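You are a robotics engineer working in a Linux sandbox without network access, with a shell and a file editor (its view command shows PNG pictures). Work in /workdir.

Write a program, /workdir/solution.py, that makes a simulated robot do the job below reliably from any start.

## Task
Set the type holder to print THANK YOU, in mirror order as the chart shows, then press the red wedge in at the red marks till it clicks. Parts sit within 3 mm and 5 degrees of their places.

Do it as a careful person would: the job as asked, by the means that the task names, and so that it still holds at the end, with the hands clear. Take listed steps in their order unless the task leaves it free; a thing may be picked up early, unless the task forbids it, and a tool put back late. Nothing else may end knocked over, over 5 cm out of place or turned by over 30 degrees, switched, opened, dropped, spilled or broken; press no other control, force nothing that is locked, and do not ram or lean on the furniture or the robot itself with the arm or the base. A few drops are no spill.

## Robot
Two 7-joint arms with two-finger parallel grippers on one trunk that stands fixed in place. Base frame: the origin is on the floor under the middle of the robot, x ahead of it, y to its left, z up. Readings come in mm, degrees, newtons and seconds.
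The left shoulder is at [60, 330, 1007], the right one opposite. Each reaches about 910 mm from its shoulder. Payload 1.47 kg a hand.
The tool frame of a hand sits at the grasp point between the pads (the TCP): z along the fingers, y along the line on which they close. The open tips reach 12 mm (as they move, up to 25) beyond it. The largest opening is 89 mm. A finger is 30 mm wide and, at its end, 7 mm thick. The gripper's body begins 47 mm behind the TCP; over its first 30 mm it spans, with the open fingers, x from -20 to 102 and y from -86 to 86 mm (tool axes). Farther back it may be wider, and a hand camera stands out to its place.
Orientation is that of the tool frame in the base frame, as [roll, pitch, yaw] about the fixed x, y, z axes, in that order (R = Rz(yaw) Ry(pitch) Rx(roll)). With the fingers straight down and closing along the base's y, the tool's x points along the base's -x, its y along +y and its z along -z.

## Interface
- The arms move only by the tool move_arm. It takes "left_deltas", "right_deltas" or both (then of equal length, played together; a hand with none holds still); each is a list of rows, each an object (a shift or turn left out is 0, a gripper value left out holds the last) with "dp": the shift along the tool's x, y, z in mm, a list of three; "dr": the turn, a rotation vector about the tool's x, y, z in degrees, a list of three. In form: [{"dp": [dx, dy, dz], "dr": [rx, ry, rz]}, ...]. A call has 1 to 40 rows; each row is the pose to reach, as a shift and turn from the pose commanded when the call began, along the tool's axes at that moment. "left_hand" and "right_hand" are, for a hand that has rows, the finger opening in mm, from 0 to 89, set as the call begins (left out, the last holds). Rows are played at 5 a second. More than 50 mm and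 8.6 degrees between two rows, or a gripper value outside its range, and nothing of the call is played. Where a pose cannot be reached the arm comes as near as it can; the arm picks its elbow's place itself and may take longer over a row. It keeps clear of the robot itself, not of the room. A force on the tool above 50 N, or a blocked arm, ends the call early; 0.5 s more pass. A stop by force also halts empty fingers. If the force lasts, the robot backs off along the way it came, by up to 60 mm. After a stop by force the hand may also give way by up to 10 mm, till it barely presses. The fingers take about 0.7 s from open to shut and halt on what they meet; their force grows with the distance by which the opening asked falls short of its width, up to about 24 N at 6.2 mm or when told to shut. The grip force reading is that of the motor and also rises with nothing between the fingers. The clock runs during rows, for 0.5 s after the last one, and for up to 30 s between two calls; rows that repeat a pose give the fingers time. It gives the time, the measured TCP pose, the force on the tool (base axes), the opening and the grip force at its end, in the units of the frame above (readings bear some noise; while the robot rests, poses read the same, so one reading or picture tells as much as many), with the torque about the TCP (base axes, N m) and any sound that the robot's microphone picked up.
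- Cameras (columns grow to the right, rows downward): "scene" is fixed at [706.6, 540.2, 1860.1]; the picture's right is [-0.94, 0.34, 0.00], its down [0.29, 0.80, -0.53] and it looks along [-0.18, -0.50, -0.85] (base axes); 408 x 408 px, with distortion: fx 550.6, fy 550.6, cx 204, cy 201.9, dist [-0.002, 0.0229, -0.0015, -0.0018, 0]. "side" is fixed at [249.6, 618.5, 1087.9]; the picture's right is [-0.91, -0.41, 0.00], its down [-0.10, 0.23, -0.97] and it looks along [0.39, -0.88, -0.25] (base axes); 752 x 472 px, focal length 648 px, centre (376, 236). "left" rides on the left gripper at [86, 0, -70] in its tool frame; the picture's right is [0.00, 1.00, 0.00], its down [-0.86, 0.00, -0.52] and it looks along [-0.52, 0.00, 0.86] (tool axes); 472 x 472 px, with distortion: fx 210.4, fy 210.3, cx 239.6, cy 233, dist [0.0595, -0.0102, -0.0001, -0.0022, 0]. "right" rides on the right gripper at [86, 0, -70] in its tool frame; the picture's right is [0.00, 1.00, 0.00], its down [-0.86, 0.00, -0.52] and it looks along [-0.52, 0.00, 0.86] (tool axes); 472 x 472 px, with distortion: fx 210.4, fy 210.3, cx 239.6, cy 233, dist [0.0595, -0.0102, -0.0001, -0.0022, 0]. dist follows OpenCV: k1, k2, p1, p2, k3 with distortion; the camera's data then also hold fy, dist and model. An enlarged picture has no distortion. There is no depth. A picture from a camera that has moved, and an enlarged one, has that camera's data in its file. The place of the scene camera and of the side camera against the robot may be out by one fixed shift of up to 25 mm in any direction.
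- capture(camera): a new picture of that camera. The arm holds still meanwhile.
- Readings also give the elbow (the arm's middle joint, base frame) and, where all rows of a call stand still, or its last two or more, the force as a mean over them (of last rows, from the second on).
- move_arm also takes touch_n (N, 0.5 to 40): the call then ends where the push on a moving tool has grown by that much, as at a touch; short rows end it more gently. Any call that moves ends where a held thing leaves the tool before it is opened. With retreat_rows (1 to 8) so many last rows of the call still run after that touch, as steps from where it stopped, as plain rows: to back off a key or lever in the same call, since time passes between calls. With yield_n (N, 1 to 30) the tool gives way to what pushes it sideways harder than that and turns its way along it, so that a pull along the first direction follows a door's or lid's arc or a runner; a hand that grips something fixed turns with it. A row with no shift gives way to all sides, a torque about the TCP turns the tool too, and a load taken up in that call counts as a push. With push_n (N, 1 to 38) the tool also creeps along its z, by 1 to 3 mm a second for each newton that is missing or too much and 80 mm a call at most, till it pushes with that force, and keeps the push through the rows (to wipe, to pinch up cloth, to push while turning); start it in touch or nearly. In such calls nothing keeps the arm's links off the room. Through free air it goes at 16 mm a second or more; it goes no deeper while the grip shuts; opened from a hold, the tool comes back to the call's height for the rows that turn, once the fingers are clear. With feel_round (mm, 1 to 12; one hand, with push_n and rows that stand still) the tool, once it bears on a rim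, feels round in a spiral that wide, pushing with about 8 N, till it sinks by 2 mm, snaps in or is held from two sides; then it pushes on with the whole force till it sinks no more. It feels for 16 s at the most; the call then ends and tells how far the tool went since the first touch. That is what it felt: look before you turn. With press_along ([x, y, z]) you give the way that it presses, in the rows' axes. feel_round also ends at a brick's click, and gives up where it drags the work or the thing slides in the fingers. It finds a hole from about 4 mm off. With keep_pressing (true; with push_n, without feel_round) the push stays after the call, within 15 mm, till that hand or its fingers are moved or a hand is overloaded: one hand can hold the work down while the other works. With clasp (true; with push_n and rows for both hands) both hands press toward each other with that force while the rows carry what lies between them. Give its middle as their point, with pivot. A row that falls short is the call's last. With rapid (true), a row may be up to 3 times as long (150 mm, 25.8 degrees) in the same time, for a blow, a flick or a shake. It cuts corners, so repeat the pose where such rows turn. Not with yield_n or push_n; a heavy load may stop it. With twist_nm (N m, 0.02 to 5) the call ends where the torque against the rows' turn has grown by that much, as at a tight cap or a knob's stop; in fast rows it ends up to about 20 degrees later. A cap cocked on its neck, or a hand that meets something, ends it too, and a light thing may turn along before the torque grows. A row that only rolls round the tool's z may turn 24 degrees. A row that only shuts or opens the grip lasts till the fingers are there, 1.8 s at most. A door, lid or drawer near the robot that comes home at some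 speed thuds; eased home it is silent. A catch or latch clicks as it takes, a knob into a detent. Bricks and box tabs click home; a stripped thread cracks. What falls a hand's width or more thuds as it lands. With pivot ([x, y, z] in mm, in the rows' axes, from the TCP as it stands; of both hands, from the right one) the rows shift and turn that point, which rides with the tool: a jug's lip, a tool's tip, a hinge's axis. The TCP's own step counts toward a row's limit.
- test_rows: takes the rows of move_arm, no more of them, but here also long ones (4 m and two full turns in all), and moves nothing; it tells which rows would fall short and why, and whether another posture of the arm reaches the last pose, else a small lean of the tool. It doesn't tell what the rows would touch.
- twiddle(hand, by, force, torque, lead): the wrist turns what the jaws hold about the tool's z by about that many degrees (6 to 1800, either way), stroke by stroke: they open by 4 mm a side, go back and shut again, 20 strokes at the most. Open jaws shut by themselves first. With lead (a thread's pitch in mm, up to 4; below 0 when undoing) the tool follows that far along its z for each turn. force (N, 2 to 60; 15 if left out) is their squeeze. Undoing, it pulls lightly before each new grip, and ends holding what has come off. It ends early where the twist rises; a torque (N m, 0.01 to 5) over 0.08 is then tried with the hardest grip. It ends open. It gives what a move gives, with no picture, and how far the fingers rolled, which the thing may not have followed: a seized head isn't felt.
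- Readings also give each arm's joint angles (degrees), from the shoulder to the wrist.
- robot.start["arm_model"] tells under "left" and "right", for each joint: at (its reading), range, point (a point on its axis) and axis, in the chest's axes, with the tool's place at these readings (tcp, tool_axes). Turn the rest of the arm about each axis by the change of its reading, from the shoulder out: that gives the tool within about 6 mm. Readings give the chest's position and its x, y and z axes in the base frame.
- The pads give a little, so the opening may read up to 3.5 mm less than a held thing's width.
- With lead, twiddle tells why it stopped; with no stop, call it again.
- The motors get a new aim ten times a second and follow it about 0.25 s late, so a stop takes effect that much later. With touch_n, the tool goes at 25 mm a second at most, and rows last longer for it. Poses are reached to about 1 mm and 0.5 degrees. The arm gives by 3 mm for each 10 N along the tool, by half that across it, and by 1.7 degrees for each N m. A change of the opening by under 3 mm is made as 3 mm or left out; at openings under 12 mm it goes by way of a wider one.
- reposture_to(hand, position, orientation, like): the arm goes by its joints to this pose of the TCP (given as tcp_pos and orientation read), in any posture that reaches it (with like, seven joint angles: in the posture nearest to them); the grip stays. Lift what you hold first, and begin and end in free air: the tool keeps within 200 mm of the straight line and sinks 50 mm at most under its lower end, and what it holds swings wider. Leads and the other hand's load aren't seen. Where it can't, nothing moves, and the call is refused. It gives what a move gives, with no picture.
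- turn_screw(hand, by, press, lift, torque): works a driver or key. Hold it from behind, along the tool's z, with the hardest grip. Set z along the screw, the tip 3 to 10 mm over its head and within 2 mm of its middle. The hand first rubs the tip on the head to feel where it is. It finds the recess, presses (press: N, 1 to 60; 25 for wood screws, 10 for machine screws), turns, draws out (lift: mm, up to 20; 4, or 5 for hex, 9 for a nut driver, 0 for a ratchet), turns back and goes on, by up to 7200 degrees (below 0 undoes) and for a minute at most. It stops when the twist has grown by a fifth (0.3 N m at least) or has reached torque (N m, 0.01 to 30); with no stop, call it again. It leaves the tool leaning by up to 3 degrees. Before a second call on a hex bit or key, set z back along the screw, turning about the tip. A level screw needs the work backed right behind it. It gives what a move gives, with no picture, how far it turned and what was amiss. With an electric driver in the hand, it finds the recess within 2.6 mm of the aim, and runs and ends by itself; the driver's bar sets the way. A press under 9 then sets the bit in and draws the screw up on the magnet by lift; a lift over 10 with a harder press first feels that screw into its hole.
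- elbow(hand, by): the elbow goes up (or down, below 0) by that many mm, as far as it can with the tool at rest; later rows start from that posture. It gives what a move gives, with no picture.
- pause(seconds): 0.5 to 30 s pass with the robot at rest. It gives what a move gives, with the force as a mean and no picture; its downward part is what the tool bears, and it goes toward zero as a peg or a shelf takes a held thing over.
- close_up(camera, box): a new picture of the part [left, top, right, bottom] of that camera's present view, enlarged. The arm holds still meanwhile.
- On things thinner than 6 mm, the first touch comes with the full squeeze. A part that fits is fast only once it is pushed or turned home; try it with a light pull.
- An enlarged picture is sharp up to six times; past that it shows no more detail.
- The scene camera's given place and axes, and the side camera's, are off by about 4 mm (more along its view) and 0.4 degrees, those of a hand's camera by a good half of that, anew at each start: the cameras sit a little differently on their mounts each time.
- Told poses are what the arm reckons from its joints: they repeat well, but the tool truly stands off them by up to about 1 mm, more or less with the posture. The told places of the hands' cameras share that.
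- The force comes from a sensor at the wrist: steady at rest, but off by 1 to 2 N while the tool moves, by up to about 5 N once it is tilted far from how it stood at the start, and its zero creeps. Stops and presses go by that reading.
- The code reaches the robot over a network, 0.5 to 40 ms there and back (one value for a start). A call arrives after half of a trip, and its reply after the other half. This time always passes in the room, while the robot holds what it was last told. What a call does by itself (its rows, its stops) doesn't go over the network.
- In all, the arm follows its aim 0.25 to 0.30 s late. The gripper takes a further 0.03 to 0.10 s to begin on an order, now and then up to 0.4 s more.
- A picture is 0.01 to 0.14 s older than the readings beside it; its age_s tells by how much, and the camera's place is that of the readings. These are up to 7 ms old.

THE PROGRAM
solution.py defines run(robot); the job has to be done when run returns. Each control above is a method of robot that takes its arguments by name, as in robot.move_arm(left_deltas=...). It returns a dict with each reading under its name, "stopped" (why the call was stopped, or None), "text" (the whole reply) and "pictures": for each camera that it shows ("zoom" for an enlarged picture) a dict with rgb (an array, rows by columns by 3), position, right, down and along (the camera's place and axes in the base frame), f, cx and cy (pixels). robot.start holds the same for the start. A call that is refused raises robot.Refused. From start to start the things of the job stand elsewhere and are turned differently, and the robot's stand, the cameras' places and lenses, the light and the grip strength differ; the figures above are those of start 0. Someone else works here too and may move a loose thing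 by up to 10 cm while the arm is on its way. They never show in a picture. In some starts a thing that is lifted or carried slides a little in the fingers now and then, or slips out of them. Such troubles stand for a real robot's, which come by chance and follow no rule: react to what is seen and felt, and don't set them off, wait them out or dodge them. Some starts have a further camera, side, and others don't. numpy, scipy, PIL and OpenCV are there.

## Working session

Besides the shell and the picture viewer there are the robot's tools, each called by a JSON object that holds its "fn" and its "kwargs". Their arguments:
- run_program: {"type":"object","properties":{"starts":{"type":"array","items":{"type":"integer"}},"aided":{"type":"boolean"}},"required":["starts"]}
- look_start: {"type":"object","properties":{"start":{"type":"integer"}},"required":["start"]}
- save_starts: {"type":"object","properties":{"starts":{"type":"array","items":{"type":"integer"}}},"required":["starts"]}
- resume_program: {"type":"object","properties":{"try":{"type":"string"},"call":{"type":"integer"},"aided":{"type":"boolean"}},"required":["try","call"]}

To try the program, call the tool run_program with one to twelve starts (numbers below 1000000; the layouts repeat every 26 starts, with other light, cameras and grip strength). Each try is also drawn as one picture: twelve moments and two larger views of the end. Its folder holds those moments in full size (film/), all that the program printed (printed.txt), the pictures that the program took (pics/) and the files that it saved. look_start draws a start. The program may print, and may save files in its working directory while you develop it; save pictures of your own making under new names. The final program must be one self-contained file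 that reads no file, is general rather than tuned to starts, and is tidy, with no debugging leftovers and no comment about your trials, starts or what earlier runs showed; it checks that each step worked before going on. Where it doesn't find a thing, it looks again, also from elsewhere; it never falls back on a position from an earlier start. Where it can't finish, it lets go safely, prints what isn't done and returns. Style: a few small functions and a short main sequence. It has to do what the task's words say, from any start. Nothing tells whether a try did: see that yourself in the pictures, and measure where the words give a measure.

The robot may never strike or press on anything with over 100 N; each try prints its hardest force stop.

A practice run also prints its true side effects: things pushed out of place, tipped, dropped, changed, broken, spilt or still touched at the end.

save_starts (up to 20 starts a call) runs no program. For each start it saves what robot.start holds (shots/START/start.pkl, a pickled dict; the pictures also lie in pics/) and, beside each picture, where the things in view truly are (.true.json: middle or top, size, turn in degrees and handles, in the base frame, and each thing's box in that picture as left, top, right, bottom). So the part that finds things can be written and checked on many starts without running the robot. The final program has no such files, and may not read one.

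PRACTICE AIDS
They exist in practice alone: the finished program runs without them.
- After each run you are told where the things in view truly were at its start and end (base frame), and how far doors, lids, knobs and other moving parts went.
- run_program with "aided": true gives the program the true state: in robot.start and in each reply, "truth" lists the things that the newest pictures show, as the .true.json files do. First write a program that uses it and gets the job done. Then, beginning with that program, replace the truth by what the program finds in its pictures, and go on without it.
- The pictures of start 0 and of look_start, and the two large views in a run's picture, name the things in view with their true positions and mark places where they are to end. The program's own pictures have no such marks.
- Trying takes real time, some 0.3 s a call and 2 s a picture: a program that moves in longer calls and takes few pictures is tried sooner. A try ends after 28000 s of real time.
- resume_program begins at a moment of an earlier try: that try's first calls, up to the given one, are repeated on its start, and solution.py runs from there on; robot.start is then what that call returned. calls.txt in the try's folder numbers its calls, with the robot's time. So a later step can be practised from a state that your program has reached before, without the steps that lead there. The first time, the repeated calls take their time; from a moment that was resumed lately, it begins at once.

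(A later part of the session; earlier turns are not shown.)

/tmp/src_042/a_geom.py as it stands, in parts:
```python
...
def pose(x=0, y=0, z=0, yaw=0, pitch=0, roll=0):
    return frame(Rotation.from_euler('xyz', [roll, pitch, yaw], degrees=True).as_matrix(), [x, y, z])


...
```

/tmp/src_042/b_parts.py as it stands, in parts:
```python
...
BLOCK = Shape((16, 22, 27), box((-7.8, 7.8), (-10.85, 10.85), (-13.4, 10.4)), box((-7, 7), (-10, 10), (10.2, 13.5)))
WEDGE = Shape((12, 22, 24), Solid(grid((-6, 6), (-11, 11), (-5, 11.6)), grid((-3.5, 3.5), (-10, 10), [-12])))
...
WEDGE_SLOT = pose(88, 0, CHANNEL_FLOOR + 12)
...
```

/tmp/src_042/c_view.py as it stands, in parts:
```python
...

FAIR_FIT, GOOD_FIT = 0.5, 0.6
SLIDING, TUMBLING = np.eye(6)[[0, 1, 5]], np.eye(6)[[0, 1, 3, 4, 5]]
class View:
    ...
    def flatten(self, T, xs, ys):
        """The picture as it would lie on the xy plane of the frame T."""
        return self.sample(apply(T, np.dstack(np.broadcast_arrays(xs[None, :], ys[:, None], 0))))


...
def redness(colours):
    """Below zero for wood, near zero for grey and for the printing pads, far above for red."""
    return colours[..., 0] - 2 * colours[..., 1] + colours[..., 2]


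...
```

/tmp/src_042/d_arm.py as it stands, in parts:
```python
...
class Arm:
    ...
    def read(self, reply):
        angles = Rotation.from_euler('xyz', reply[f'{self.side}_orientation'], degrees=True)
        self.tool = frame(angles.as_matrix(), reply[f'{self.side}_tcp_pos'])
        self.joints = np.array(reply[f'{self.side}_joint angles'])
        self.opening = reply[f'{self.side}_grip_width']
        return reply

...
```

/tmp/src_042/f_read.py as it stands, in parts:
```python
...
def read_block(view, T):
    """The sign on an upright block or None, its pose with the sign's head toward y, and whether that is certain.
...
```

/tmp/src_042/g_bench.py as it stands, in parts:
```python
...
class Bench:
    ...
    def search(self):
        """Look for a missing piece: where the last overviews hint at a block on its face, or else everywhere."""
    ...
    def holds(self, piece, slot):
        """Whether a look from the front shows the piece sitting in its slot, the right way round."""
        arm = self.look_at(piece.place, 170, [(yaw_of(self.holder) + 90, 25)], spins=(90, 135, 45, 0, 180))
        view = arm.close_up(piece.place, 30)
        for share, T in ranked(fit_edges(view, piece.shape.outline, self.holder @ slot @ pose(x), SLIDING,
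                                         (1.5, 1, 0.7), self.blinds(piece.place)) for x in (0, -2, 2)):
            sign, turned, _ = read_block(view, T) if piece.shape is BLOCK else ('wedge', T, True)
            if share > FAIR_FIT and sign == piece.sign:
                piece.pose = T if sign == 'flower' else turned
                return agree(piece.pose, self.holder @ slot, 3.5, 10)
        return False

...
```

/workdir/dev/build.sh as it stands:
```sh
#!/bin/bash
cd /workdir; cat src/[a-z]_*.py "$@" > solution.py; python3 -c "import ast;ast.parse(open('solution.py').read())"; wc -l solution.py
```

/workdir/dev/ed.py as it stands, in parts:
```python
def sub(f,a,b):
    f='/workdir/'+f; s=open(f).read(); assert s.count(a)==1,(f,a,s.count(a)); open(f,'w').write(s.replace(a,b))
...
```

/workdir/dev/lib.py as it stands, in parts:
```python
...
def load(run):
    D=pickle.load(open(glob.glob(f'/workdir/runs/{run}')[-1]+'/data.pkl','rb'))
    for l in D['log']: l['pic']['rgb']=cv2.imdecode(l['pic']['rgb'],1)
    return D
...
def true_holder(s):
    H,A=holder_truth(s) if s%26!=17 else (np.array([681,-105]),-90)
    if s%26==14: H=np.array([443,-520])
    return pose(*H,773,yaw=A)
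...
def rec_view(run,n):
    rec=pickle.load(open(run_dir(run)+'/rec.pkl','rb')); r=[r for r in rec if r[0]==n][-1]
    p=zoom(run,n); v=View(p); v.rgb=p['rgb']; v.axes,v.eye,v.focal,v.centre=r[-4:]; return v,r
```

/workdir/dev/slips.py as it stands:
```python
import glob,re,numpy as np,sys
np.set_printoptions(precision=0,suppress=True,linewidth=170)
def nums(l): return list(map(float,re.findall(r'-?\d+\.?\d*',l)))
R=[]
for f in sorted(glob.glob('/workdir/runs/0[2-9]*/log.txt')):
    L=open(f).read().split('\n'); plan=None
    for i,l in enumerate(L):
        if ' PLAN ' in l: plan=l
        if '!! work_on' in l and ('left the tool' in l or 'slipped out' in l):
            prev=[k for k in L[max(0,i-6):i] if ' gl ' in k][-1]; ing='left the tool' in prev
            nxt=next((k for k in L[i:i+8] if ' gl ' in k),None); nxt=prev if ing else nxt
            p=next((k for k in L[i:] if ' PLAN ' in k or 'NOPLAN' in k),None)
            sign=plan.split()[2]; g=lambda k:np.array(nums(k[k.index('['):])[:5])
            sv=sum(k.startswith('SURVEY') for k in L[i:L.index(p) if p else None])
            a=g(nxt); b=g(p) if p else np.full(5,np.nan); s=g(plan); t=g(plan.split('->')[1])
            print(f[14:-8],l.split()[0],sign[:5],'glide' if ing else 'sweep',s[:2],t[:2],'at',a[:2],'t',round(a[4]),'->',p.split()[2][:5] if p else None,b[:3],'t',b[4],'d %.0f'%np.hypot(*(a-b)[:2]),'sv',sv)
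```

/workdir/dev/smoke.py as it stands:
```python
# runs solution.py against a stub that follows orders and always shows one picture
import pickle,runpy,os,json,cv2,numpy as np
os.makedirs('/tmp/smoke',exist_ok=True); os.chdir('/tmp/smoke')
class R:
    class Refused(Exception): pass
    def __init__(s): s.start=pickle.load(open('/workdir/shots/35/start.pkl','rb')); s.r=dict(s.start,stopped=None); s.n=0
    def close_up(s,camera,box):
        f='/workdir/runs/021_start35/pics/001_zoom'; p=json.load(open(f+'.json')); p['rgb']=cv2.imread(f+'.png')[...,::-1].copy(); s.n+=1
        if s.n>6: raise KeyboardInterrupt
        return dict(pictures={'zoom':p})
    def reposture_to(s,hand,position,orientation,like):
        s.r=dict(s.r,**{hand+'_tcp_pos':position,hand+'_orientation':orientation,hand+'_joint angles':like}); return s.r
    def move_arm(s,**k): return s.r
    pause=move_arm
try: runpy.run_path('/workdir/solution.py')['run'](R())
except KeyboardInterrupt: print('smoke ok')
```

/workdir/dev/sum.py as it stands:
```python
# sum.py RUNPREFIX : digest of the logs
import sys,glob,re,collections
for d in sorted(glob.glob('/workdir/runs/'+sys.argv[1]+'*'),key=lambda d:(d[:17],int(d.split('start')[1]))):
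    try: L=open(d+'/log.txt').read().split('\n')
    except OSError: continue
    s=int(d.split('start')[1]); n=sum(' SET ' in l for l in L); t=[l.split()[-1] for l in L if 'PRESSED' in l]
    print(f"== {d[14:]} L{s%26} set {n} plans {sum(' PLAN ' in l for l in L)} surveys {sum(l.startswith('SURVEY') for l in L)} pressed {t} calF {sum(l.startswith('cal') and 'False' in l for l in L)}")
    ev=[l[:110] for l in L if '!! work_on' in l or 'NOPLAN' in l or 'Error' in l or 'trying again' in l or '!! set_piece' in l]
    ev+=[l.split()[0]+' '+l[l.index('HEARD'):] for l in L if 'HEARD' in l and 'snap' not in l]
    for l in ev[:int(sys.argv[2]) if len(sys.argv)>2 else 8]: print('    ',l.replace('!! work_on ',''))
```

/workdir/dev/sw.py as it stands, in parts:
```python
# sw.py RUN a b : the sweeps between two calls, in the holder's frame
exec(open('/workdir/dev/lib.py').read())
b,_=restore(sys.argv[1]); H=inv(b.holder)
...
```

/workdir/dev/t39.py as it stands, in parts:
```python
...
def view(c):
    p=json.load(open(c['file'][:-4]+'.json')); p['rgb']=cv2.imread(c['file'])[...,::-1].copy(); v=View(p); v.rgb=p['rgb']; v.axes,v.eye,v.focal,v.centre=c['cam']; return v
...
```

{"fn": "run_program", "kwargs": {"starts": [345,346,347,348,349,350,351,352,353,354,355,356]}}

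```text
start 345: the program ran to its end; ended at 1048 s after 679 calls; force stops 0; side effects: none; picture: runs/042_start345/film.png
truly, at the start (base frame, mm): flower block middle [585.0, -433.0, 762.0], turned 162.0 degrees; letter u block middle [526.0, -180.0, 751.0], turned -120.0 degrees; letter o block middle [841.0, -365.0, 753.0], turned 91.0 degrees; letter y block middle [765.0, 65.0, 762.0], turned -34.0 degrees; heart block middle [523.0, -126.0, 753.0], turned 164.0 degrees; letter k block middle [607.0, 68.0, 762.0], turned 89.0 degrees; letter n block middle [761.0, -321.0, 762.0], turned -93.0 degrees; letter a block middle [515.0, 86.0, 753.0], turned 14.0 degrees; letter h block middle [526.0, -435.0, 753.0], turned 121.0 degrees; letter t block middle [540.0, 44.0, 753.0], turned -84.0 degrees; flower block middle [720.0, -394.0, 762.0], turned -16.0 degrees; red wedge middle [731.0, -355.0, 755.0], turned 135.0 degrees; type holder middle [631.0, -155.0, 761.0], turned -90.0 degrees; cream washer middle [542.0, 210.0, 758.0], turned -90.0 degrees; type board middle [676.0, -155.0, 747.0], turned -90.0 degrees; letter s block middle [646.0, 1.0, 762.0], turned -90.0 degrees
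truly, at the end (base frame, mm): flower block middle [631.0, -227.0, 776.0], turned -90.0 degrees; letter u block middle [631.0, -84.0, 776.0], turned -90.0 degrees; letter o block middle [631.0, -100.0, 776.0], turned -90.0 degrees; letter y block middle [631.0, -116.0, 776.0], turned -90.0 degrees; heart block middle [631.0, -132.0, 776.0], turned -90.0 degrees; letter k block middle [631.0, -148.0, 776.0], turned -90.0 degrees; letter n block middle [631.0, -164.0, 776.0], turned -90.0 degrees; letter a block middle [631.0, -179.0, 776.0], turned -90.0 degrees; letter h block middle [631.0, -195.0, 776.0], turned -90.0 degrees; letter t block middle [631.0, -211.0, 776.0], turned -90.0 degrees; flower block middle [631.0, -68.0, 776.0], turned 90.0 degrees; red wedge middle [631.0, -243.0, 775.0], turned 90.0 degrees; spacer strip middle [528.0, 399.0, 758.0], turned -90.0 degrees; spacer strip middle [572.0, 399.0, 758.0], turned -90.0 degrees; cream washer middle [542.0, 270.0, 758.0], turned -90.0 degrees; spacer strip middle [528.0, 551.0, 758.0], turned -90.0 degrees
The line is set and the wedge has clicked.

start 346: the program ran to its end; ended at 963 s after 645 calls; force stops 0; side effects: none; picture: runs/042_start346/film.png
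truly, at the start (base frame, mm): flower block middle [761.0, -433.0, 753.0], turned -105.0 degrees; letter u block middle [527.0, 20.0, 748.0], turned -75.0 degrees; letter o block middle [606.0, -347.0, 762.0], turned -23.0 degrees; letter y block middle [529.0, 181.0, 753.0], turned 89.0 degrees; heart block middle [516.0, -362.0, 753.0], turned 132.0 degrees; letter k block middle [523.0, 98.0, 753.0], turned 29.0 degrees; letter n block middle [559.0, -62.0, 762.0], turned 114.0 degrees; letter a block middle [740.0, 85.0, 762.0], turned 39.0 degrees; letter h block middle [569.0, -227.0, 762.0], turned -141.0 degrees; letter t block middle [587.0, 78.0, 762.0], turned -113.0 degrees; flower block middle [714.0, -337.0, 762.0], turned 72.0 degrees; red wedge middle [521.0, -238.0, 746.0], turned 157.0 degrees; cream washer middle [542.0, 260.0, 758.0], turned -90.0 degrees; cream washer middle [542.0, 320.0, 758.0], turned -90.0 degrees; letter e block middle [646.0, 147.0, 762.0], turned -90.0 degrees; letter s block middle [646.0, 51.0, 762.0], turned -90.0 degrees
truly, at the end (base frame, mm): flower block middle [631.0, -177.0, 776.0], turned 90.0 degrees; letter u block middle [631.0, -34.0, 776.0], turned -90.0 degrees; letter o block middle [631.0, -50.0, 776.0], turned -90.0 degrees; letter y block middle [631.0, -66.0, 776.0], turned -90.0 degrees; heart block middle [631.0, -82.0, 776.0], turned -90.0 degrees; letter k block middle [631.0, -98.0, 776.0], turned -90.0 degrees; letter n block middle [631.0, -114.0, 776.0], turned -90.0 degrees; letter a block middle [631.0, -130.0, 776.0], turned -90.0 degrees; letter h block middle [631.0, -146.0, 776.0], turned -90.0 degrees; letter t block middle [631.0, -161.0, 776.0], turned -90.0 degrees; flower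 block middle [631.0, -18.0, 776.0], turned 90.0 degrees; red wedge middle [631.0, -193.0, 775.0], turned 90.0 degrees; spacer strip middle [528.0, 449.0, 758.0], turned -90.0 degrees; cream washer middle [542.0, 320.0, 758.0], turned -90.0 degrees; cream washer middle [542.0, 260.0, 758.0], turned -90.0 degrees; spacer strip middle [572.0, 449.0, 758.0], turned -90.0 degrees
The line is set and the wedge has clicked.

start 347: the program ran to its end; ended at 912 s after 589 calls; force stops 0; side effects: none; picture: runs/042_start347/film.png
truly, at the start (base frame, mm): flower block middle [505.0, -141.0, 753.0], turned 152.0 degrees; letter u block middle [610.0, -279.0, 762.0], turned -85.0 degrees; letter o block middle [746.0, -316.0, 762.0], turned -6.0 degrees; letter y block middle [527.0, 139.0, 753.0], turned 65.0 degrees; heart block middle [561.0, -330.0, 762.0], turned 131.0 degrees; letter k block middle [523.0, -50.0, 753.0], turned 116.0 degrees; letter n block middle [683.0, -124.0, 762.0], turned -80.0 degrees; letter a block middle [564.0, -98.0, 762.0], turned -4.0 degrees; letter h block middle [579.0, -219.0, 762.0], turned 47.0 degrees; letter t block middle [529.0, -196.0, 748.0], turned -143.0 degrees; flower block middle [703.0, -319.0, 762.0], turned 159.0 degrees; red wedge middle [529.0, -229.0, 746.0], turned -133.0 degrees; cream washer middle [542.0, 260.0, 758.0], turned -90.0 degrees; type holder middle [631.0, -105.0, 761.0], turned -90.0 degrees; letter e block middle [646.0, 147.0, 762.0], turned -90.0 degrees; cream washer middle [542.0, 320.0, 758.0], turned -90.0 degrees
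truly, at the end (base frame, mm): flower block middle [631.0, -18.0, 776.0], turned 90.0 degrees; letter u block middle [631.0, -34.0, 776.0], turned -90.0 degrees; letter o block middle [631.0, -50.0, 776.0], turned -90.0 degrees; letter y block middle [631.0, -66.0, 776.0], turned -90.0 degrees; heart block middle [631.0, -82.0, 776.0], turned -90.0 degrees; letter k block middle [631.0, -98.0, 776.0], turned -90.0 degrees; letter n block middle [631.0, -114.0, 776.0], turned -90.0 degrees; letter a block middle [631.0, -129.0, 776.0], turned -90.0 degrees; letter h block middle [631.0, -145.0, 776.0], turned -90.0 degrees; letter t block middle [631.0, -161.0, 776.0], turned -90.0 degrees; flower block middle [631.0, -177.0, 776.0], turned -90.0 degrees; red wedge middle [631.0, -193.0, 775.0], turned 90.0 degrees; spacer strip middle [528.0, 449.0, 758.0], turned -90.0 degrees; cream washer middle [542.0, 320.0, 758.0], turned -90.0 degrees; cream washer middle [542.0, 260.0, 758.0], turned -90.0 degrees; spacer strip middle [572.0, 449.0, 758.0], turned -90.0 degrees
The line is set and the wedge has clicked.

start 348: the program ran to its end; ended at 1388 s after 864 calls; force stops 0; side effects: none; picture: runs/042_start348/film.png
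truly, at the start (base frame, mm): flower block middle [581.0, -247.0, 748.0], turned -3.0 degrees; letter u block middle [657.0, 72.0, 762.0], turned 134.0 degrees; letter o block middle [571.0, -196.0, 753.0], turned -81.0 degrees; letter y block middle [577.0, -20.0, 751.0], turned 115.0 degrees; heart block middle [775.0, -398.0, 762.0], turned -127.0 degrees; letter k block middle [627.0, -119.0, 762.0], turned -173.0 degrees; letter n block middle [588.0, -391.0, 748.0], turned 159.0 degrees; letter a block middle [580.0, -73.0, 753.0], turned -148.0 degrees; letter h block middle [607.0, -469.0, 753.0], turned 10.0 degrees; letter t block middle [736.0, 111.0, 762.0], turned 105.0 degrees; flower block middle [771.0, -354.0, 762.0], turned 117.0 degrees; red wedge middle [770.0, -311.0, 755.0], turned -77.0 degrees; type holder middle [681.0, -155.0, 761.0], turned -90.0 degrees; cream washer middle [592.0, 210.0, 758.0], turned -90.0 degrees; cream washer middle [592.0, 270.0, 758.0], turned -90.0 degrees; type board middle [726.0, -155.0, 747.0], turned -90.0 degrees
truly, at the end (base frame, mm): flower block middle [681.0, -228.0, 776.0], turned -91.0 degrees; letter u block middle [681.0, -84.0, 776.0], turned -90.0 degrees; letter o block middle [681.0, -100.0, 776.0], turned -90.0 degrees; letter y block middle [681.0, -116.0, 776.0], turned -90.0 degrees; heart block middle [681.0, -132.0, 776.0], turned -90.0 degrees; letter k block middle [681.0, -148.0, 776.0], turned -90.0 degrees; letter n block middle [681.0, -164.0, 776.0], turned -90.0 degrees; letter a block middle [681.0, -180.0, 776.0], turned -90.0 degrees; letter h block middle [681.0, -196.0, 776.0], turned -90.0 degrees; letter t block middle [681.0, -212.0, 776.0], turned -90.0 degrees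; flower block middle [681.0, -68.0, 776.0], turned -90.0 degrees; red wedge middle [681.0, -243.0, 775.0], turned 90.0 degrees; spacer strip middle [578.0, 399.0, 758.0], turned -90.0 degrees; cream washer middle [592.0, 270.0, 758.0], turned -90.0 degrees; spacer strip middle [622.0, 399.0, 758.0], turned -90.0 degrees; spacer strip middle [578.0, 551.0, 758.0], turned -90.0 degrees
The line is set and the wedge has clicked.

start 349: the program ran to its end; ended at 1062 s after 667 calls; force stops 0; side effects: none; picture: runs/042_start349/film.png
truly, at the start (base frame, mm): flower block middle [713.0, -386.0, 762.0], turned -55.0 degrees; letter u block middle [557.0, -95.0, 762.0], turned 150.0 degrees; letter o block middle [585.0, -223.0, 762.0], turned -174.0 degrees; letter y block middle [521.0, -186.0, 753.0], turned -143.0 degrees; heart block middle [632.0, -416.0, 762.0], turned -102.0 degrees; letter k block middle [771.0, 59.0, 762.0], turned -17.0 degrees; letter n block middle [670.0, -430.0, 762.0], turned 107.0 degrees; letter a block middle [577.0, -57.0, 762.0], turned -72.0 degrees; letter h block middle [736.0, -426.0, 762.0], turned -136.0 degrees; letter t block middle [747.0, 100.0, 762.0], turned -62.0 degrees; flower block middle [789.0, -337.0, 762.0], turned -103.0 degrees; red wedge middle [666.0, -322.0, 755.0], turned 170.0 degrees; cream washer middle [542.0, 210.0, 758.0], turned -90.0 degrees; letter e block middle [646.0, 97.0, 762.0], turned -90.0 degrees; cream washer middle [542.0, 270.0, 758.0], turned -90.0 degrees; letter s block middle [646.0, 1.0, 762.0], turned -90.0 degrees
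truly, at the end (base frame, mm): flower block middle [632.0, -227.0, 776.0], turned -90.0 degrees; letter u block middle [631.0, -84.0, 776.0], turned -90.0 degrees; letter o block middle [631.0, -100.0, 776.0], turned -90.0 degrees; letter y block middle [631.0, -116.0, 776.0], turned -90.0 degrees; heart block middle [631.0, -132.0, 776.0], turned -90.0 degrees; letter k block middle [631.0, -148.0, 776.0], turned -90.0 degrees; letter n block middle [631.0, -164.0, 776.0], turned -90.0 degrees; letter a block middle [631.0, -179.0, 776.0], turned -90.0 degrees; letter h block middle [631.0, -195.0, 776.0], turned -90.0 degrees; letter t block middle [631.0, -211.0, 776.0], turned -90.0 degrees; flower block middle [632.0, -68.0, 776.0], turned -90.0 degrees; red wedge middle [631.0, -243.0, 775.0], turned 90.0 degrees; spacer strip middle [528.0, 399.0, 758.0], turned -90.0 degrees; spacer strip middle [572.0, 399.0, 758.0], turned -90.0 degrees; cream washer middle [542.0, 270.0, 758.0], turned -90.0 degrees; spacer strip middle [528.0, 551.0, 758.0], turned -90.0 degrees
The line is set and the wedge has clicked.

start 350: the program ran to its end; ended at 1083 s after 690 calls; force stops 0; side effects: none; picture: runs/042_start350/film.png
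truly, at the start (base frame, mm): flower block middle [621.0, -461.0, 748.0], turned 42.0 degrees; letter u block middle [681.0, -94.0, 762.0], turned 107.0 degrees; letter o block middle [517.0, -232.0, 753.0], turned -5.0 degrees; letter y block middle [700.0, 81.0, 762.0], turned -93.0 degrees; heart block middle [530.0, -374.0, 753.0], turned 92.0 degrees; letter k block middle [682.0, -210.0, 762.0], turned 135.0 degrees; letter n block middle [688.0, -272.0, 762.0], turned 167.0 degrees; letter a block middle [528.0, -101.0, 753.0], turned -76.0 degrees; letter h block middle [726.0, -487.0, 753.0], turned 9.0 degrees; letter t block middle [565.0, -197.0, 762.0], turned 167.0 degrees; flower block middle [533.0, -325.0, 748.0], turned -142.0 degrees; red wedge middle [557.0, -282.0, 755.0], turned 168.0 degrees; cream washer middle [542.0, 210.0, 758.0], turned -90.0 degrees; letter e block middle [646.0, 97.0, 762.0], turned -90.0 degrees; letter s block middle [646.0, 1.0, 762.0], turned -90.0 degrees; cream washer middle [542.0, 270.0, 758.0], turned -90.0 degrees
truly, at the end (base frame, mm): flower block middle [632.0, -227.0, 776.0], turned 90.0 degrees; letter u block middle [631.0, -84.0, 776.0], turned -90.0 degrees; letter o block middle [632.0, -100.0, 776.0], turned -90.0 degrees; letter y block middle [632.0, -116.0, 776.0], turned -90.0 degrees; heart block middle [631.0, -132.0, 776.0], turned -90.0 degrees; letter k block middle [631.0, -148.0, 776.0], turned -90.0 degrees; letter n block middle [632.0, -164.0, 776.0], turned -90.0 degrees; letter a block middle [631.0, -179.0, 776.0], turned -90.0 degrees; letter h block middle [632.0, -195.0, 776.0], turned -90.0 degrees; letter t block middle [632.0, -211.0, 776.0], turned -90.0 degrees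; flower block middle [631.0, -68.0, 776.0], turned 90.0 degrees; red wedge middle [631.0, -243.0, 775.0], turned 90.0 degrees; spacer strip middle [528.0, 399.0, 758.0], turned -90.0 degrees; spacer strip middle [572.0, 399.0, 758.0], turned -90.0 degrees; cream washer middle [542.0, 270.0, 758.0], turned -90.0 degrees; spacer strip middle [528.0, 551.0, 758.0], turned -90.0 degrees
The line is set and the wedge has clicked.

start 351: the program ran to its end; ended at 1142 s after 755 calls; force stops 0; side effects: none; picture: runs/042_start351/film.png
truly, at the start (base frame, mm): flower block middle [656.0, -434.0, 753.0], turned -18.0 degrees; letter u block middle [808.0, 198.0, 753.0], turned -125.0 degrees; letter o block middle [529.0, -381.0, 753.0], turned 105.0 degrees; letter y block middle [527.0, -194.0, 753.0], turned -103.0 degrees; heart block middle [694.0, -312.0, 762.0], turned 171.0 degrees; letter k block middle [761.0, 82.0, 762.0], turned -107.0 degrees; letter n block middle [520.0, -330.0, 753.0], turned 65.0 degrees; letter a block middle [536.0, 38.0, 753.0], turned -136.0 degrees; letter h block middle [516.0, -259.0, 753.0], turned 20.0 degrees; letter t block middle [520.0, 129.0, 753.0], turned -110.0 degrees; flower block middle [699.0, -439.0, 753.0], turned -115.0 degrees; red wedge middle [610.0, -309.0, 755.0], turned -55.0 degrees; door middle [-50.0, -522.0, 999.0], turned to 0.0 degrees (shut 0.0, open 100.0); letter s block middle [646.0, 51.0, 762.0], turned -90.0 degrees; cream washer middle [542.0, 260.0, 758.0], turned -90.0 degrees; letter e block middle [646.0, 147.0, 762.0], turned -90.0 degrees
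truly, at the end (base frame, mm): flower block middle [631.0, -18.0, 776.0], turned -90.0 degrees; letter u block middle [631.0, -34.0, 776.0], turned -90.0 degrees; letter o block middle [631.0, -50.0, 776.0], turned -90.0 degrees; letter y block middle [631.0, -66.0, 776.0], turned -90.0 degrees; heart block middle [631.0, -82.0, 776.0], turned -90.0 degrees; letter k block middle [631.0, -98.0, 776.0], turned -90.0 degrees; letter n block middle [631.0, -114.0, 776.0], turned -90.0 degrees; letter a block middle [631.0, -130.0, 776.0], turned -90.0 degrees; letter h block middle [631.0, -146.0, 776.0], turned -90.0 degrees; letter t block middle [631.0, -162.0, 776.0], turned -90.0 degrees; flower block middle [631.0, -177.0, 776.0], turned -90.0 degrees; red wedge middle [631.0, -193.0, 775.0], turned 90.0 degrees; spacer strip middle [528.0, 449.0, 758.0], turned -90.0 degrees; cream washer middle [542.0, 320.0, 758.0], turned -90.0 degrees; cream washer middle [542.0, 260.0, 758.0], turned -90.0 degrees; spacer strip middle [572.0, 449.0, 758.0], turned -90.0 degrees
truly, parts that move: door turns from 0 (shut) to 100 (open) degrees: 0 at the start, 0 to 0 on the way, 0 at the end
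The line is set and the wedge has clicked.

start 352: the program ran to its end; ended at 925 s after 654 calls; force stops 0; side effects: none; picture: runs/042_start352/film.png
truly, at the start (base frame, mm): flower block middle [288.0, -511.0, 753.0], turned 125.0 degrees; letter u block middle [579.0, -361.0, 762.0], turned 18.0 degrees; letter o block middle [393.0, -761.0, 762.0], turned 30.0 degrees; letter y block middle [528.0, -303.0, 753.0], turned -26.0 degrees; heart block middle [266.0, -652.0, 762.0], turned 60.0 degrees; letter k block middle [371.0, -496.0, 762.0], turned -154.0 degrees; letter n block middle [388.0, -437.0, 748.0], turned 125.0 degrees; letter a block middle [648.0, -460.0, 762.0], turned -149.0 degrees; letter h block middle [347.0, -786.0, 762.0], turned 0.0 degrees; letter t block middle [426.0, -400.0, 753.0], turned 61.0 degrees; flower block middle [216.0, -653.0, 762.0], turned -20.0 degrees; red wedge middle [327.0, -480.0, 746.0], turned 161.0 degrees; type holder middle [443.0, -520.0, 761.0], turned -135.0 degrees; cream washer middle [638.0, -199.0, 758.0], turned -135.0 degrees; type board middle [474.0, -552.0, 747.0], turned -135.0 degrees
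truly, at the end (base frame, mm): flower block middle [504.0, -459.0, 776.0], turned 45.0 degrees; letter u block middle [493.0, -470.0, 776.0], turned -135.0 degrees; letter o block middle [481.0, -481.0, 776.0], turned -135.0 degrees; letter y block middle [470.0, -493.0, 776.0], turned -135.0 degrees; heart block middle [459.0, -504.0, 776.0], turned -135.0 degrees; letter k block middle [448.0, -515.0, 776.0], turned -135.0 degrees; letter n block middle [436.0, -526.0, 776.0], turned -135.0 degrees; letter a block middle [425.0, -537.0, 776.0], turned -135.0 degrees; letter h block middle [414.0, -549.0, 776.0], turned -135.0 degrees; letter t block middle [402.0, -560.0, 776.0], turned -135.0 degrees; flower block middle [391.0, -571.0, 776.0], turned -135.0 degrees; red wedge middle [380.0, -582.0, 775.0], turned 45.0 degrees; letter s block middle [564.0, -421.0, 762.0], turned -135.0 degrees; type holder middle [443.0, -520.0, 761.0], turned -135.0 degrees; letter e block middle [631.0, -353.0, 762.0], turned -135.0 degrees; cream washer middle [638.0, -199.0, 758.0], turned -135.0 degrees
The line is set and the wedge has clicked.

start 353: the program ran to its end; ended at 1142 s after 732 calls; force stops 0; side effects: none; picture: runs/042_start353/film.png
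truly, at the start (base frame, mm): flower block middle [607.0, -463.0, 762.0], turned 158.0 degrees; letter u block middle [533.0, -359.0, 748.0], turned -137.0 degrees; letter o block middle [517.0, -244.0, 753.0], turned 80.0 degrees; letter y block middle [515.0, 18.0, 753.0], turned -97.0 degrees; heart block middle [663.0, -471.0, 762.0], turned -127.0 degrees; letter k block middle [678.0, -224.0, 762.0], turned 77.0 degrees; letter n block middle [509.0, -296.0, 753.0], turned -2.0 degrees; letter a block middle [772.0, -50.0, 762.0], turned -143.0 degrees; letter h block middle [680.0, -290.0, 762.0], turned -49.0 degrees; letter t block middle [575.0, 98.0, 754.0], turned 7.0 degrees; flower block middle [520.0, -486.0, 753.0], turned -144.0 degrees; red wedge middle [716.0, -449.0, 755.0], turned -109.0 degrees; cream washer middle [542.0, 160.0, 758.0], turned -90.0 degrees; cream washer middle [542.0, 220.0, 758.0], turned -90.0 degrees; letter e block middle [646.0, 47.0, 762.0], turned -90.0 degrees; yellow page middle [626.0, 189.0, 760.0], turned -90.0 degrees
truly, at the end (base frame, mm): flower block middle [631.0, -118.0, 776.0], turned -90.0 degrees; letter u block middle [631.0, -134.0, 776.0], turned -90.0 degrees; letter o block middle [631.0, -150.0, 776.0], turned -90.0 degrees; letter y block middle [631.0, -166.0, 776.0], turned -90.0 degrees; heart block middle [632.0, -182.0, 776.0], turned -90.0 degrees; letter k block middle [632.0, -198.0, 776.0], turned -90.0 degrees; letter n block middle [632.0, -214.0, 776.0], turned -90.0 degrees; letter a block middle [631.0, -229.0, 776.0], turned -90.0 degrees; letter h block middle [632.0, -245.0, 776.0], turned -90.0 degrees; letter t block middle [632.0, -261.0, 776.0], turned -90.0 degrees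; flower block middle [632.0, -277.0, 776.0], turned 90.0 degrees; red wedge middle [631.0, -293.0, 775.0], turned 90.0 degrees; spacer strip middle [528.0, 349.0, 758.0], turned -90.0 degrees; spacer strip middle [528.0, 501.0, 758.0], turned -90.0 degrees; spacer strip middle [572.0, 349.0, 758.0], turned -90.0 degrees; spacer strip middle [572.0, 501.0, 758.0], turned -90.0 degrees
The line is set and the wedge has clicked.

start 354: the program ran to its end; ended at 1198 s after 768 calls; force stops 0; side effects: none; picture: runs/042_start354/film.png
truly, at the start (base frame, mm): flower block middle [574.0, -3.0, 748.0], turned 51.0 degrees; letter u block middle [731.0, -213.0, 762.0], turned -62.0 degrees; letter o block middle [624.0, -219.0, 762.0], turned 47.0 degrees; letter y block middle [573.0, 91.0, 753.0], turned -30.0 degrees; heart block middle [678.0, -378.0, 762.0], turned 77.0 degrees; letter k block middle [632.0, 201.0, 755.0], turned -22.0 degrees; letter n block middle [715.0, -281.0, 762.0], turned -70.0 degrees; letter a block middle [552.0, -64.0, 753.0], turned 75.0 degrees; letter h block middle [671.0, -427.0, 753.0], turned -69.0 degrees; letter t block middle [719.0, 107.0, 762.0], turned 83.0 degrees; flower block middle [610.0, -431.0, 753.0], turned 123.0 degrees; red wedge middle [557.0, -183.0, 746.0], turned -44.0 degrees; type holder middle [681.0, -105.0, 761.0], turned -90.0 degrees; cream washer middle [592.0, 260.0, 758.0], turned -90.0 degrees; type board middle [726.0, -105.0, 747.0], turned -90.0 degrees; cream washer middle [592.0, 320.0, 758.0], turned -90.0 degrees
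truly, at the end (base frame, mm): flower block middle [681.0, -177.0, 776.0], turned -90.0 degrees; letter u block middle [681.0, -34.0, 776.0], turned -90.0 degrees; letter o block middle [681.0, -50.0, 776.0], turned -90.0 degrees; letter y block middle [681.0, -66.0, 776.0], turned -90.0 degrees; heart block middle [682.0, -82.0, 776.0], turned -90.0 degrees; letter k block middle [681.0, -98.0, 776.0], turned -90.0 degrees; letter n block middle [681.0, -114.0, 776.0], turned -90.0 degrees; letter a block middle [681.0, -129.0, 776.0], turned -90.0 degrees; letter h block middle [681.0, -145.0, 776.0], turned -90.0 degrees; letter t block middle [682.0, -161.0, 776.0], turned -90.0 degrees; flower block middle [681.0, -18.0, 776.0], turned -90.0 degrees; red wedge middle [681.0, -193.0, 775.0], turned 90.0 degrees; spacer strip middle [578.0, 449.0, 758.0], turned -90.0 degrees; cream washer middle [592.0, 320.0, 758.0], turned -90.0 degrees; cream washer middle [592.0, 260.0, 758.0], turned -90.0 degrees; spacer strip middle [622.0, 449.0, 758.0], turned -90.0 degrees
The line is set and the wedge has clicked.

start 355: the program ran to its end; ended at 1099 s after 717 calls; force stops 0; side effects: none; picture: runs/042_start355/film.png
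truly, at the start (base frame, mm): flower block middle [714.0, -435.0, 753.0], turned 114.0 degrees; letter u block middle [800.0, 58.0, 762.0], turned 10.0 degrees; letter o block middle [737.0, -359.0, 762.0], turned 40.0 degrees; letter y block middle [633.0, -122.0, 762.0], turned -89.0 degrees; heart block middle [619.0, 18.0, 762.0], turned -92.0 degrees; letter k block middle [568.0, 33.0, 753.0], turned 136.0 degrees; letter n block middle [575.0, -244.0, 753.0], turned -109.0 degrees; letter a block middle [873.0, 50.0, 748.0], turned 153.0 degrees; letter h block middle [636.0, -270.0, 762.0], turned 16.0 degrees; letter t block middle [567.0, 128.0, 753.0], turned 29.0 degrees; flower block middle [581.0, -79.0, 753.0], turned -180.0 degrees; red wedge middle [608.0, -164.0, 755.0], turned -174.0 degrees; letter s block middle [696.0, 51.0, 762.0], turned -90.0 degrees; cream washer middle [592.0, 260.0, 758.0], turned -90.0 degrees; letter e block middle [696.0, 147.0, 762.0], turned -90.0 degrees; letter r block middle [751.0, 51.0, 762.0], turned -90.0 degrees
truly, at the end (base frame, mm): flower block middle [681.0, -177.0, 776.0], turned 90.0 degrees; letter u block middle [681.0, -34.0, 776.0], turned -90.0 degrees; letter o block middle [681.0, -50.0, 776.0], turned -90.0 degrees; letter y block middle [681.0, -66.0, 776.0], turned -90.0 degrees; heart block middle [681.0, -82.0, 776.0], turned -90.0 degrees; letter k block middle [681.0, -98.0, 776.0], turned -90.0 degrees; letter n block middle [681.0, -113.0, 776.0], turned -90.0 degrees; letter a block middle [681.0, -129.0, 776.0], turned -90.0 degrees; letter h block middle [681.0, -145.0, 776.0], turned -90.0 degrees; letter t block middle [681.0, -161.0, 776.0], turned -90.0 degrees; flower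 block middle [681.0, -18.0, 776.0], turned 90.0 degrees; red wedge middle [681.0, -193.0, 775.0], turned 90.0 degrees; spacer strip middle [578.0, 449.0, 758.0], turned -90.0 degrees; cream washer middle [592.0, 320.0, 758.0], turned -90.0 degrees; cream washer middle [592.0, 260.0, 758.0], turned -90.0 degrees; spacer strip middle [622.0, 449.0, 758.0], turned -90.0 degrees
The line is set and the wedge has clicked.

start 356: the program ran to its end; ended at 1129 s after 697 calls; force stops 0; side effects: none; picture: runs/042_start356/film.png
truly, at the start (base frame, mm): flower block middle [609.0, -101.0, 762.0], turned -119.0 degrees; letter u block middle [678.0, 150.0, 748.0], turned 100.0 degrees; letter o block middle [570.0, -415.0, 753.0], turned 34.0 degrees; letter y block middle [573.0, -25.0, 753.0], turned 43.0 degrees; heart block middle [579.0, -223.0, 753.0], turned 140.0 degrees; letter k block middle [571.0, 82.0, 753.0], turned 80.0 degrees; letter n block middle [577.0, -351.0, 753.0], turned -103.0 degrees; letter a block middle [620.0, -52.0, 762.0], turned 76.0 degrees; letter h block middle [680.0, -377.0, 762.0], turned 14.0 degrees; letter t block middle [777.0, 121.0, 762.0], turned -109.0 degrees; flower block middle [730.0, -387.0, 762.0], turned 138.0 degrees; red wedge middle [713.0, -431.0, 755.0], turned -111.0 degrees; type holder middle [681.0, -155.0, 761.0], turned -90.0 degrees; cream washer middle [592.0, 210.0, 758.0], turned -90.0 degrees; cream washer middle [592.0, 270.0, 758.0], turned -90.0 degrees; type board middle [726.0, -155.0, 747.0], turned -90.0 degrees
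truly, at the end (base frame, mm): flower block middle [682.0, -68.0, 776.0], turned -90.0 degrees; letter u block middle [681.0, -84.0, 776.0], turned -90.0 degrees; letter o block middle [681.0, -100.0, 776.0], turned -90.0 degrees; letter y block middle [681.0, -116.0, 776.0], turned -90.0 degrees; heart block middle [681.0, -132.0, 776.0], turned -90.0 degrees; letter k block middle [681.0, -148.0, 776.0], turned -90.0 degrees; letter n block middle [682.0, -164.0, 776.0], turned -90.0 degrees; letter a block middle [682.0, -180.0, 776.0], turned -90.0 degrees; letter h block middle [682.0, -195.0, 776.0], turned -90.0 degrees; letter t block middle [682.0, -211.0, 776.0], turned -90.0 degrees; flower block middle [682.0, -227.0, 776.0], turned -90.0 degrees; red wedge middle [681.0, -243.0, 775.0], turned 90.0 degrees; spacer strip middle [578.0, 399.0, 758.0], turned -90.0 degrees; cream washer middle [592.0, 270.0, 758.0], turned -90.0 degrees; spacer strip middle [622.0, 399.0, 758.0], turned -90.0 degrees; spacer strip middle [578.0, 551.0, 758.0], turned -90.0 degrees
The line is set and the wedge has clicked.
```

```bash
cd /workdir && python3 dev/sum.py 042 12 | cut -c1-90; python3 dev/slips.py | grep 042; bash dev/build.sh; cp solution.py /tmp/solution_final_042.py
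```

```text
== 042_start345 L7 set 12 plans 17 surveys 2 pressed ['1007.6'] calF 0
== 042_start346 L8 set 12 plans 17 surveys 1 pressed ['925.4'] calF 0
     285 a piece is not well in the fingers
     502 a piece is not where it was
== 042_start347 L9 set 12 plans 16 surveys 1 pressed ['873.5'] calF 0
== 042_start348 L10 set 12 plans 25 surveys 1 pressed ['1350.3'] calF 0
     71 stopped (right hand): the held thing left the tool; the commanded pose is now the 
     167 stopped (right hand): the held thing left the tool; the commanded pose is now the
== 042_start349 L11 set 12 plans 18 surveys 1 pressed ['1022.3'] calF 0
     197 stopped in row 7 (right hand): the force on the tool changed by as much as was as
== 042_start350 L12 set 12 plans 19 surveys 1 pressed ['1042.3'] calF 0
== 042_start351 L13 set 12 plans 21 surveys 1 pressed ['1104.6'] calF 0
     216 a piece is not well in the fingers
     522 stopped (right hand): the held thing left the tool; the commanded pose is now the
== 042_start352 L14 set 12 plans 17 surveys 2 pressed ['887.6'] calF 2
     176 a piece is not well in the fingers
     254 stopped in row 6 (right hand): the held thing left the tool; the commanded pose i
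     476 a move was refused: it found no way there; nothing moved
== 042_start353 L15 set 12 plans 19 surveys 1 pressed ['1098.8'] calF 4
     158 a piece is not where it was
     176 a piece is not well in the fingers
     >> the flower is not seen in its place; trying again
== 042_start354 L16 set 12 plans 19 surveys 3 pressed ['1160.4'] calF 0
     71 a piece is not well in the fingers
== 042_start355 L17 set 12 plans 18 surveys 2 pressed ['1061.5'] calF 3
     >> the arm has taken another posture; trying again
== 042_start356 L18 set 12 plans 18 surveys 1 pressed ['1089.7'] calF 1
     548 a piece is not well in the fingers
042_start348 71 flowe sweep [199.  90.] [-86.   0.] at [-5. 26.] t 0 -> None [ 15.  36. -13.] t 90.0 d 22 sv 0
042_start348 167 None sweep [  93. -100.] [220.  20.] at [196.  19.] t 53 -> None [160.  21. -13.] t 90.0 d 35 sv 0
042_start351 522 T sweep [-234. -112.] [58. -0.] at [ 66. -48.] t 0 -> T [ 57. -45. -11.] t 0.0 d 10 sv 0
042_start352 254 Y glide [-140. -102.] [-38.   0.] at [-144.  -92.] t 0 -> Y [-140. -101.  -20.] t 0.0 d 9 sv 0
1327 solution.py
```

```bash
cd /workdir && grep -n -B7 "not seen in its place" runs/042_start353/log.txt | sed 's/  */ /g' | cut -c1-110; grep -A8 "not seen in its place" runs/042_start353/log.txt | grep holds | head -2; echo; grep -B4 -A3 "another posture; trying" runs/042_start355/log.txt | sed 's/  */ /g' | cut -c1-120; python3 - <<'EOF'
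import pickle,numpy as np
for s in pickle.load(open('/workdir/runs/042_start355/sweeps.pkl','rb'))[:6]: print(s[0],s[1][0],*(np.round(x).astype(int).tolist() for x in s[2:5]))
EOF
grep -B2 -A1 REFUSED runs/042_start352/log.txt | sed 's/  */ /g' | cut -c1-170 | head -8
```

```text
549-689 PRESSED time 1098.8
550-690 tr r [ -85.9 -105. 64.5] y90.2 t25.1d [ 20 10 3 136 -44 15 64] 
551-691 gl r [ -86. -104.8 64.7] y90.2 t25.1d e [-0.4 -0. 0.2] F [-0.2 0. -0.3] w 60.1 
552- read flower True
553- read flower True
554- read None False
555-692 holds 0.5 n 109 d [-2. 1.1 0. ] [ 0. 0. -0.9]
556:>> the flower is not seen in its place; trying again
695   holds 0.51 n 109 d [-2.   1.1  0. ] [ 0.  0. -1.]
698   holds 0.74 n 113 d [-1.   1.1  0. ] [ 0.   0.  -0.4]

6 tr l [-484.3 -306.2 254.7] y179.9 t0.2d [-10 -28 1 134 0 75 81] 
10 !! travel the arm has taken another posture
10 !! find_holder the arm has taken another posture
>> the arm has taken another posture; trying again
13 tr r [ 70. 0. 220.] y-179.9 t0.1d [ 13 40 1 55 -1 84 -76] 
14 gl r [ 70. -0.1 219.9] y-180.0 t0.1d e [-0. -0.1 -0.1] F [0.1 0. 0. ] w 60.1 
cal right True [-1.5 1.8 0.4]
2 l [7, 6, 24, 97, -2, 78, -149] [4, -1, 19, 104, -2, 77, -103] [4, -1, 19, 104, -2, 78, -103]
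3 l [4, -1, 19, 104, -2, 78, -103] [1, -8, 14, 112, -1, 77, -57] [-1, -8, 16, 111, -1, 77, -57]
4 l [-1, -8, 16, 111, -1, 77, -57] [-3, -15, 10, 119, -1, 76, -11] [-3, -15, 10, 119, -1, 76, -11]
5 l [-3, -15, 10, 119, -1, 76, -11] [-6, -22, 5, 126, 0, 75, 35] [-6, -22, 5, 126, 0, 75, 35]
6 l [-6, -22, 5, 126, 0, 75, 35] [-9, -28, 0, 134, 0, 75, 81] [-10, -28, 1, 134, 0, 75, 81]
7 r [-82, -30, 65, 118, 28, 78, 153] [-61, -21, 57, 118, 19, 66, 109] [-59, -20, 55, 119, 17, 65, 110]
473 gl r [64.1 0.4 29.1] y-179.9 t1.5d e [-0.8 0.1 -0.1] F [ 0.1 -0.8 0.1] w 30.8 
474 gl r [63.9 0.5 70.2] y-179.9 t1.5d e [-1. 0.1 0.2] F [ 0.3 -0.6 0.3] w 30.8 
474 REFUSED reposture_to it found no way there; nothing moved [-28.4 0.1 -7. 139.5 2.4 40.3 -82.3] [-61.4 -33. 40. 174.4 54.1 13.5 -72.9]
475 REFUSED reposture_to it found no way there; nothing moved [-42.5 -16.4 14.2 157.2 26.8 26.3 -76.4] [-61.4 -33. 40. 174.4 54.1 13.5 -72.9]
476 REFUSED reposture_to it found no way there; nothing moved [-51.3 -24.7 26.5 165.9 40.5 19.8 -74.7] [-61.4 -33. 40. 174.4 54.1 13.5 -72.9]
476 !! travel a move was refused: it found no way there; nothing moved
--
560 gl r [159.3 0.4 4.4] y90.0 t55.0d e [ 0.2 0. -0.5] F [ 0.3 -1. 0.4] w 22.0 
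```

```bash
cd /workdir && python3 - <<'EOF'
import glob,re,numpy as np,collections
R=collections.defaultdict(list)
for f in glob.glob('runs/0[34][0-9]_*/log.txt'):
    if int(f[5:8])<35: continue
    L=open(f).read().split('\n'); pressed=False
    for i,l in enumerate(L):
        pressed|='PRESSED' in l
        m=re.search(r'holds ([\d.]+) n (\d+)',l)
        if m: R[('wedge' if 'read' not in L[i-1] else L[i-1].split()[1] if L[i-1].split()[1] in('flower','None') else 'block',pressed)].append((float(m[1]),f[5:-8]))
for k,v in sorted(R.items()):
    v.sort(); print(k,len(v),[x[0] for x in v[:8]],'med',v[len(v)//2][0],v[0][1])
EOF
```

```text
('None', False) 6 [0.22, 0.25, 0.27, 0.32, 0.33, 0.33] med 0.32 036_start300
('None', True) 1 [0.5] med 0.5 042_start353
('block', False) 568 [0.6, 0.61, 0.64, 0.64, 0.64, 0.64, 0.65, 0.66] med 0.77 039_start325
('block', True) 540 [0.53, 0.54, 0.54, 0.56, 0.56, 0.56, 0.57, 0.57] med 0.67 037_start317
('flower', False) 123 [0.61, 0.61, 0.61, 0.62, 0.62, 0.62, 0.62, 0.62] med 0.76 035_start302
('flower', True) 120 [0.5, 0.51, 0.52, 0.53, 0.54, 0.54, 0.54, 0.55] med 0.65 041_start336
('wedge', False) 61 [0.51, 0.52, 0.55, 0.57, 0.57, 0.57, 0.57, 0.58] med 0.72 039_start327
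('wedge', True) 60 [0.51, 0.52, 0.54, 0.54, 0.54, 0.55, 0.59, 0.6] med 0.68 039_start313
```

```bash
cd /workdir && export OMP_NUM_THREADS=1 && python3 - <<'EOF'
exec(open('/workdir/dev/ed.py').read())
open('src/f_read.py','a').write('''

def read_wedge(view, T):
    """The like of read_block for the wedge, which is told by its red head."""
    head = view.flatten(T @ pose(z=WEDGE.size[2] / 2), np.arange(-3, 4), np.arange(-6, 7))
    return 'wedge' if redness(head).mean() > 0.5 else None, T, True
''')
sub('src/g_bench.py',"sign, turned, _ = read_block(view, T) if piece.shape is BLOCK else ('wedge', T, True)","sign, turned, _ = (read_block if piece.shape is BLOCK else read_wedge)(view, T)")
sub('src/g_bench.py',"if share > FAIR_FIT and sign == piece.sign:","if share > WEAK_FIT and sign == piece.sign:")
sub('src/c_view.py',"FAIR_FIT, GOOD_FIT = 0.5, 0.6","WEAK_FIT, FAIR_FIT, GOOD_FIT = 0.4, 0.5, 0.6")
EOF
cat > dev/t59.py <<'EOF'
exec(open('/workdir/dev/lib.py').read()); import re
V=[];E=[]
for d in sorted(glob.glob('/workdir/runs/0[34][0-9]_*/log.txt')):
    run=d.split('/')[3]
    if int(run[:3])<37: continue
    L=open(d).read().split('\n'); H=true_holder(int(run.split('start')[1])); last=None
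    for i,l in enumerate(L):
        if ' holds ' not in l: continue
        n=int(l.split()[0])
        if 'read' not in L[i-1]:
            v,_=rec_view(run,n); V.append(redness(v.flatten(H@WEDGE_SLOT@pose(z=12),np.arange(-3,4),np.arange(-6,7))).mean())
        if ' SET flower [74' in re.sub(r'\[ *','[',L[i+1]):
            v,_=rec_view(run,n); E.append(redness(v.flatten(H@WEDGE_SLOT@pose(z=12),np.arange(-3,4),np.arange(-6,7))).mean())
print(len(V),np.sort(V)[[0,1,2,len(V)//2,-1]],len(E),np.sort(E)[[0,len(E)//2,-2,-1]])
EOF
python3 dev/t59.py
```

```text
93 [0.91 0.93 0.94 1.   1.06] 36 [-0.05 -0.    0.05  0.06]
```

```bash
cd /workdir && export OMP_NUM_THREADS=1 && bash dev/build.sh && python3 dev/smoke.py && cp -r src /tmp/src_043 && awk 'length>120{print FNR": "length}' solution.py; grep -n "open(\|pickle\|import \|truth\|print(" solution.py; grep -n "#" solution.py | cut -c1-110; python3 -c "print([n%26 for n in (52045,61146,70247,83948,91049,104050,117051,130000,143001,156002,169003,182004)])"
```

```text
1333 solution.py
smoke ok
12:import functools
13:import itertools
15:import cv2
16:import numpy as np
17:from numpy.linalg import inv, norm
18:from scipy.spatial import ConvexHull
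19:from scipy.spatial.transform import Rotation
1280:            print(f'{sign}: {trouble}')
1315:            print(f'{trouble}; trying again')
1327:        print('The line is set and the wedge has clicked.')
1329:        print(f'Not done: {trouble}. Pieces still to be set: {[sign for sign, _ in ORDER[len(bench.line):]]}.')
1333:        print(f'The hands are not parked: {trouble}.')
26:# ---------------------------------------------------------------- geometry
123:# ---------------------------------------------------------------- the parts
125:HOLDER_TOP = 773  # about; the true height is felt
127:# The holder and what stands round it, in the holder's frame.
159:# The line as the chart shows it, and the slot of each piece in the holder's frame.
167:# ---------------------------------------------------------------- pictures
279:# ---------------------------------------------------------------- the arms
521:# ---------------------------------------------------------------- finding pieces
660:# ---------------------------------------------------------------- reading type
715:# ---------------------------------------------------------------- the bench
931:# ---------------------------------------------------------------- planning grasps
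1091:# ---------------------------------------------------------------- handling pieces
1307:# ---------------------------------------------------------------- the job
[19, 20, 21, 20, 23, 24, 25, 0, 1, 2, 3, 4]
```

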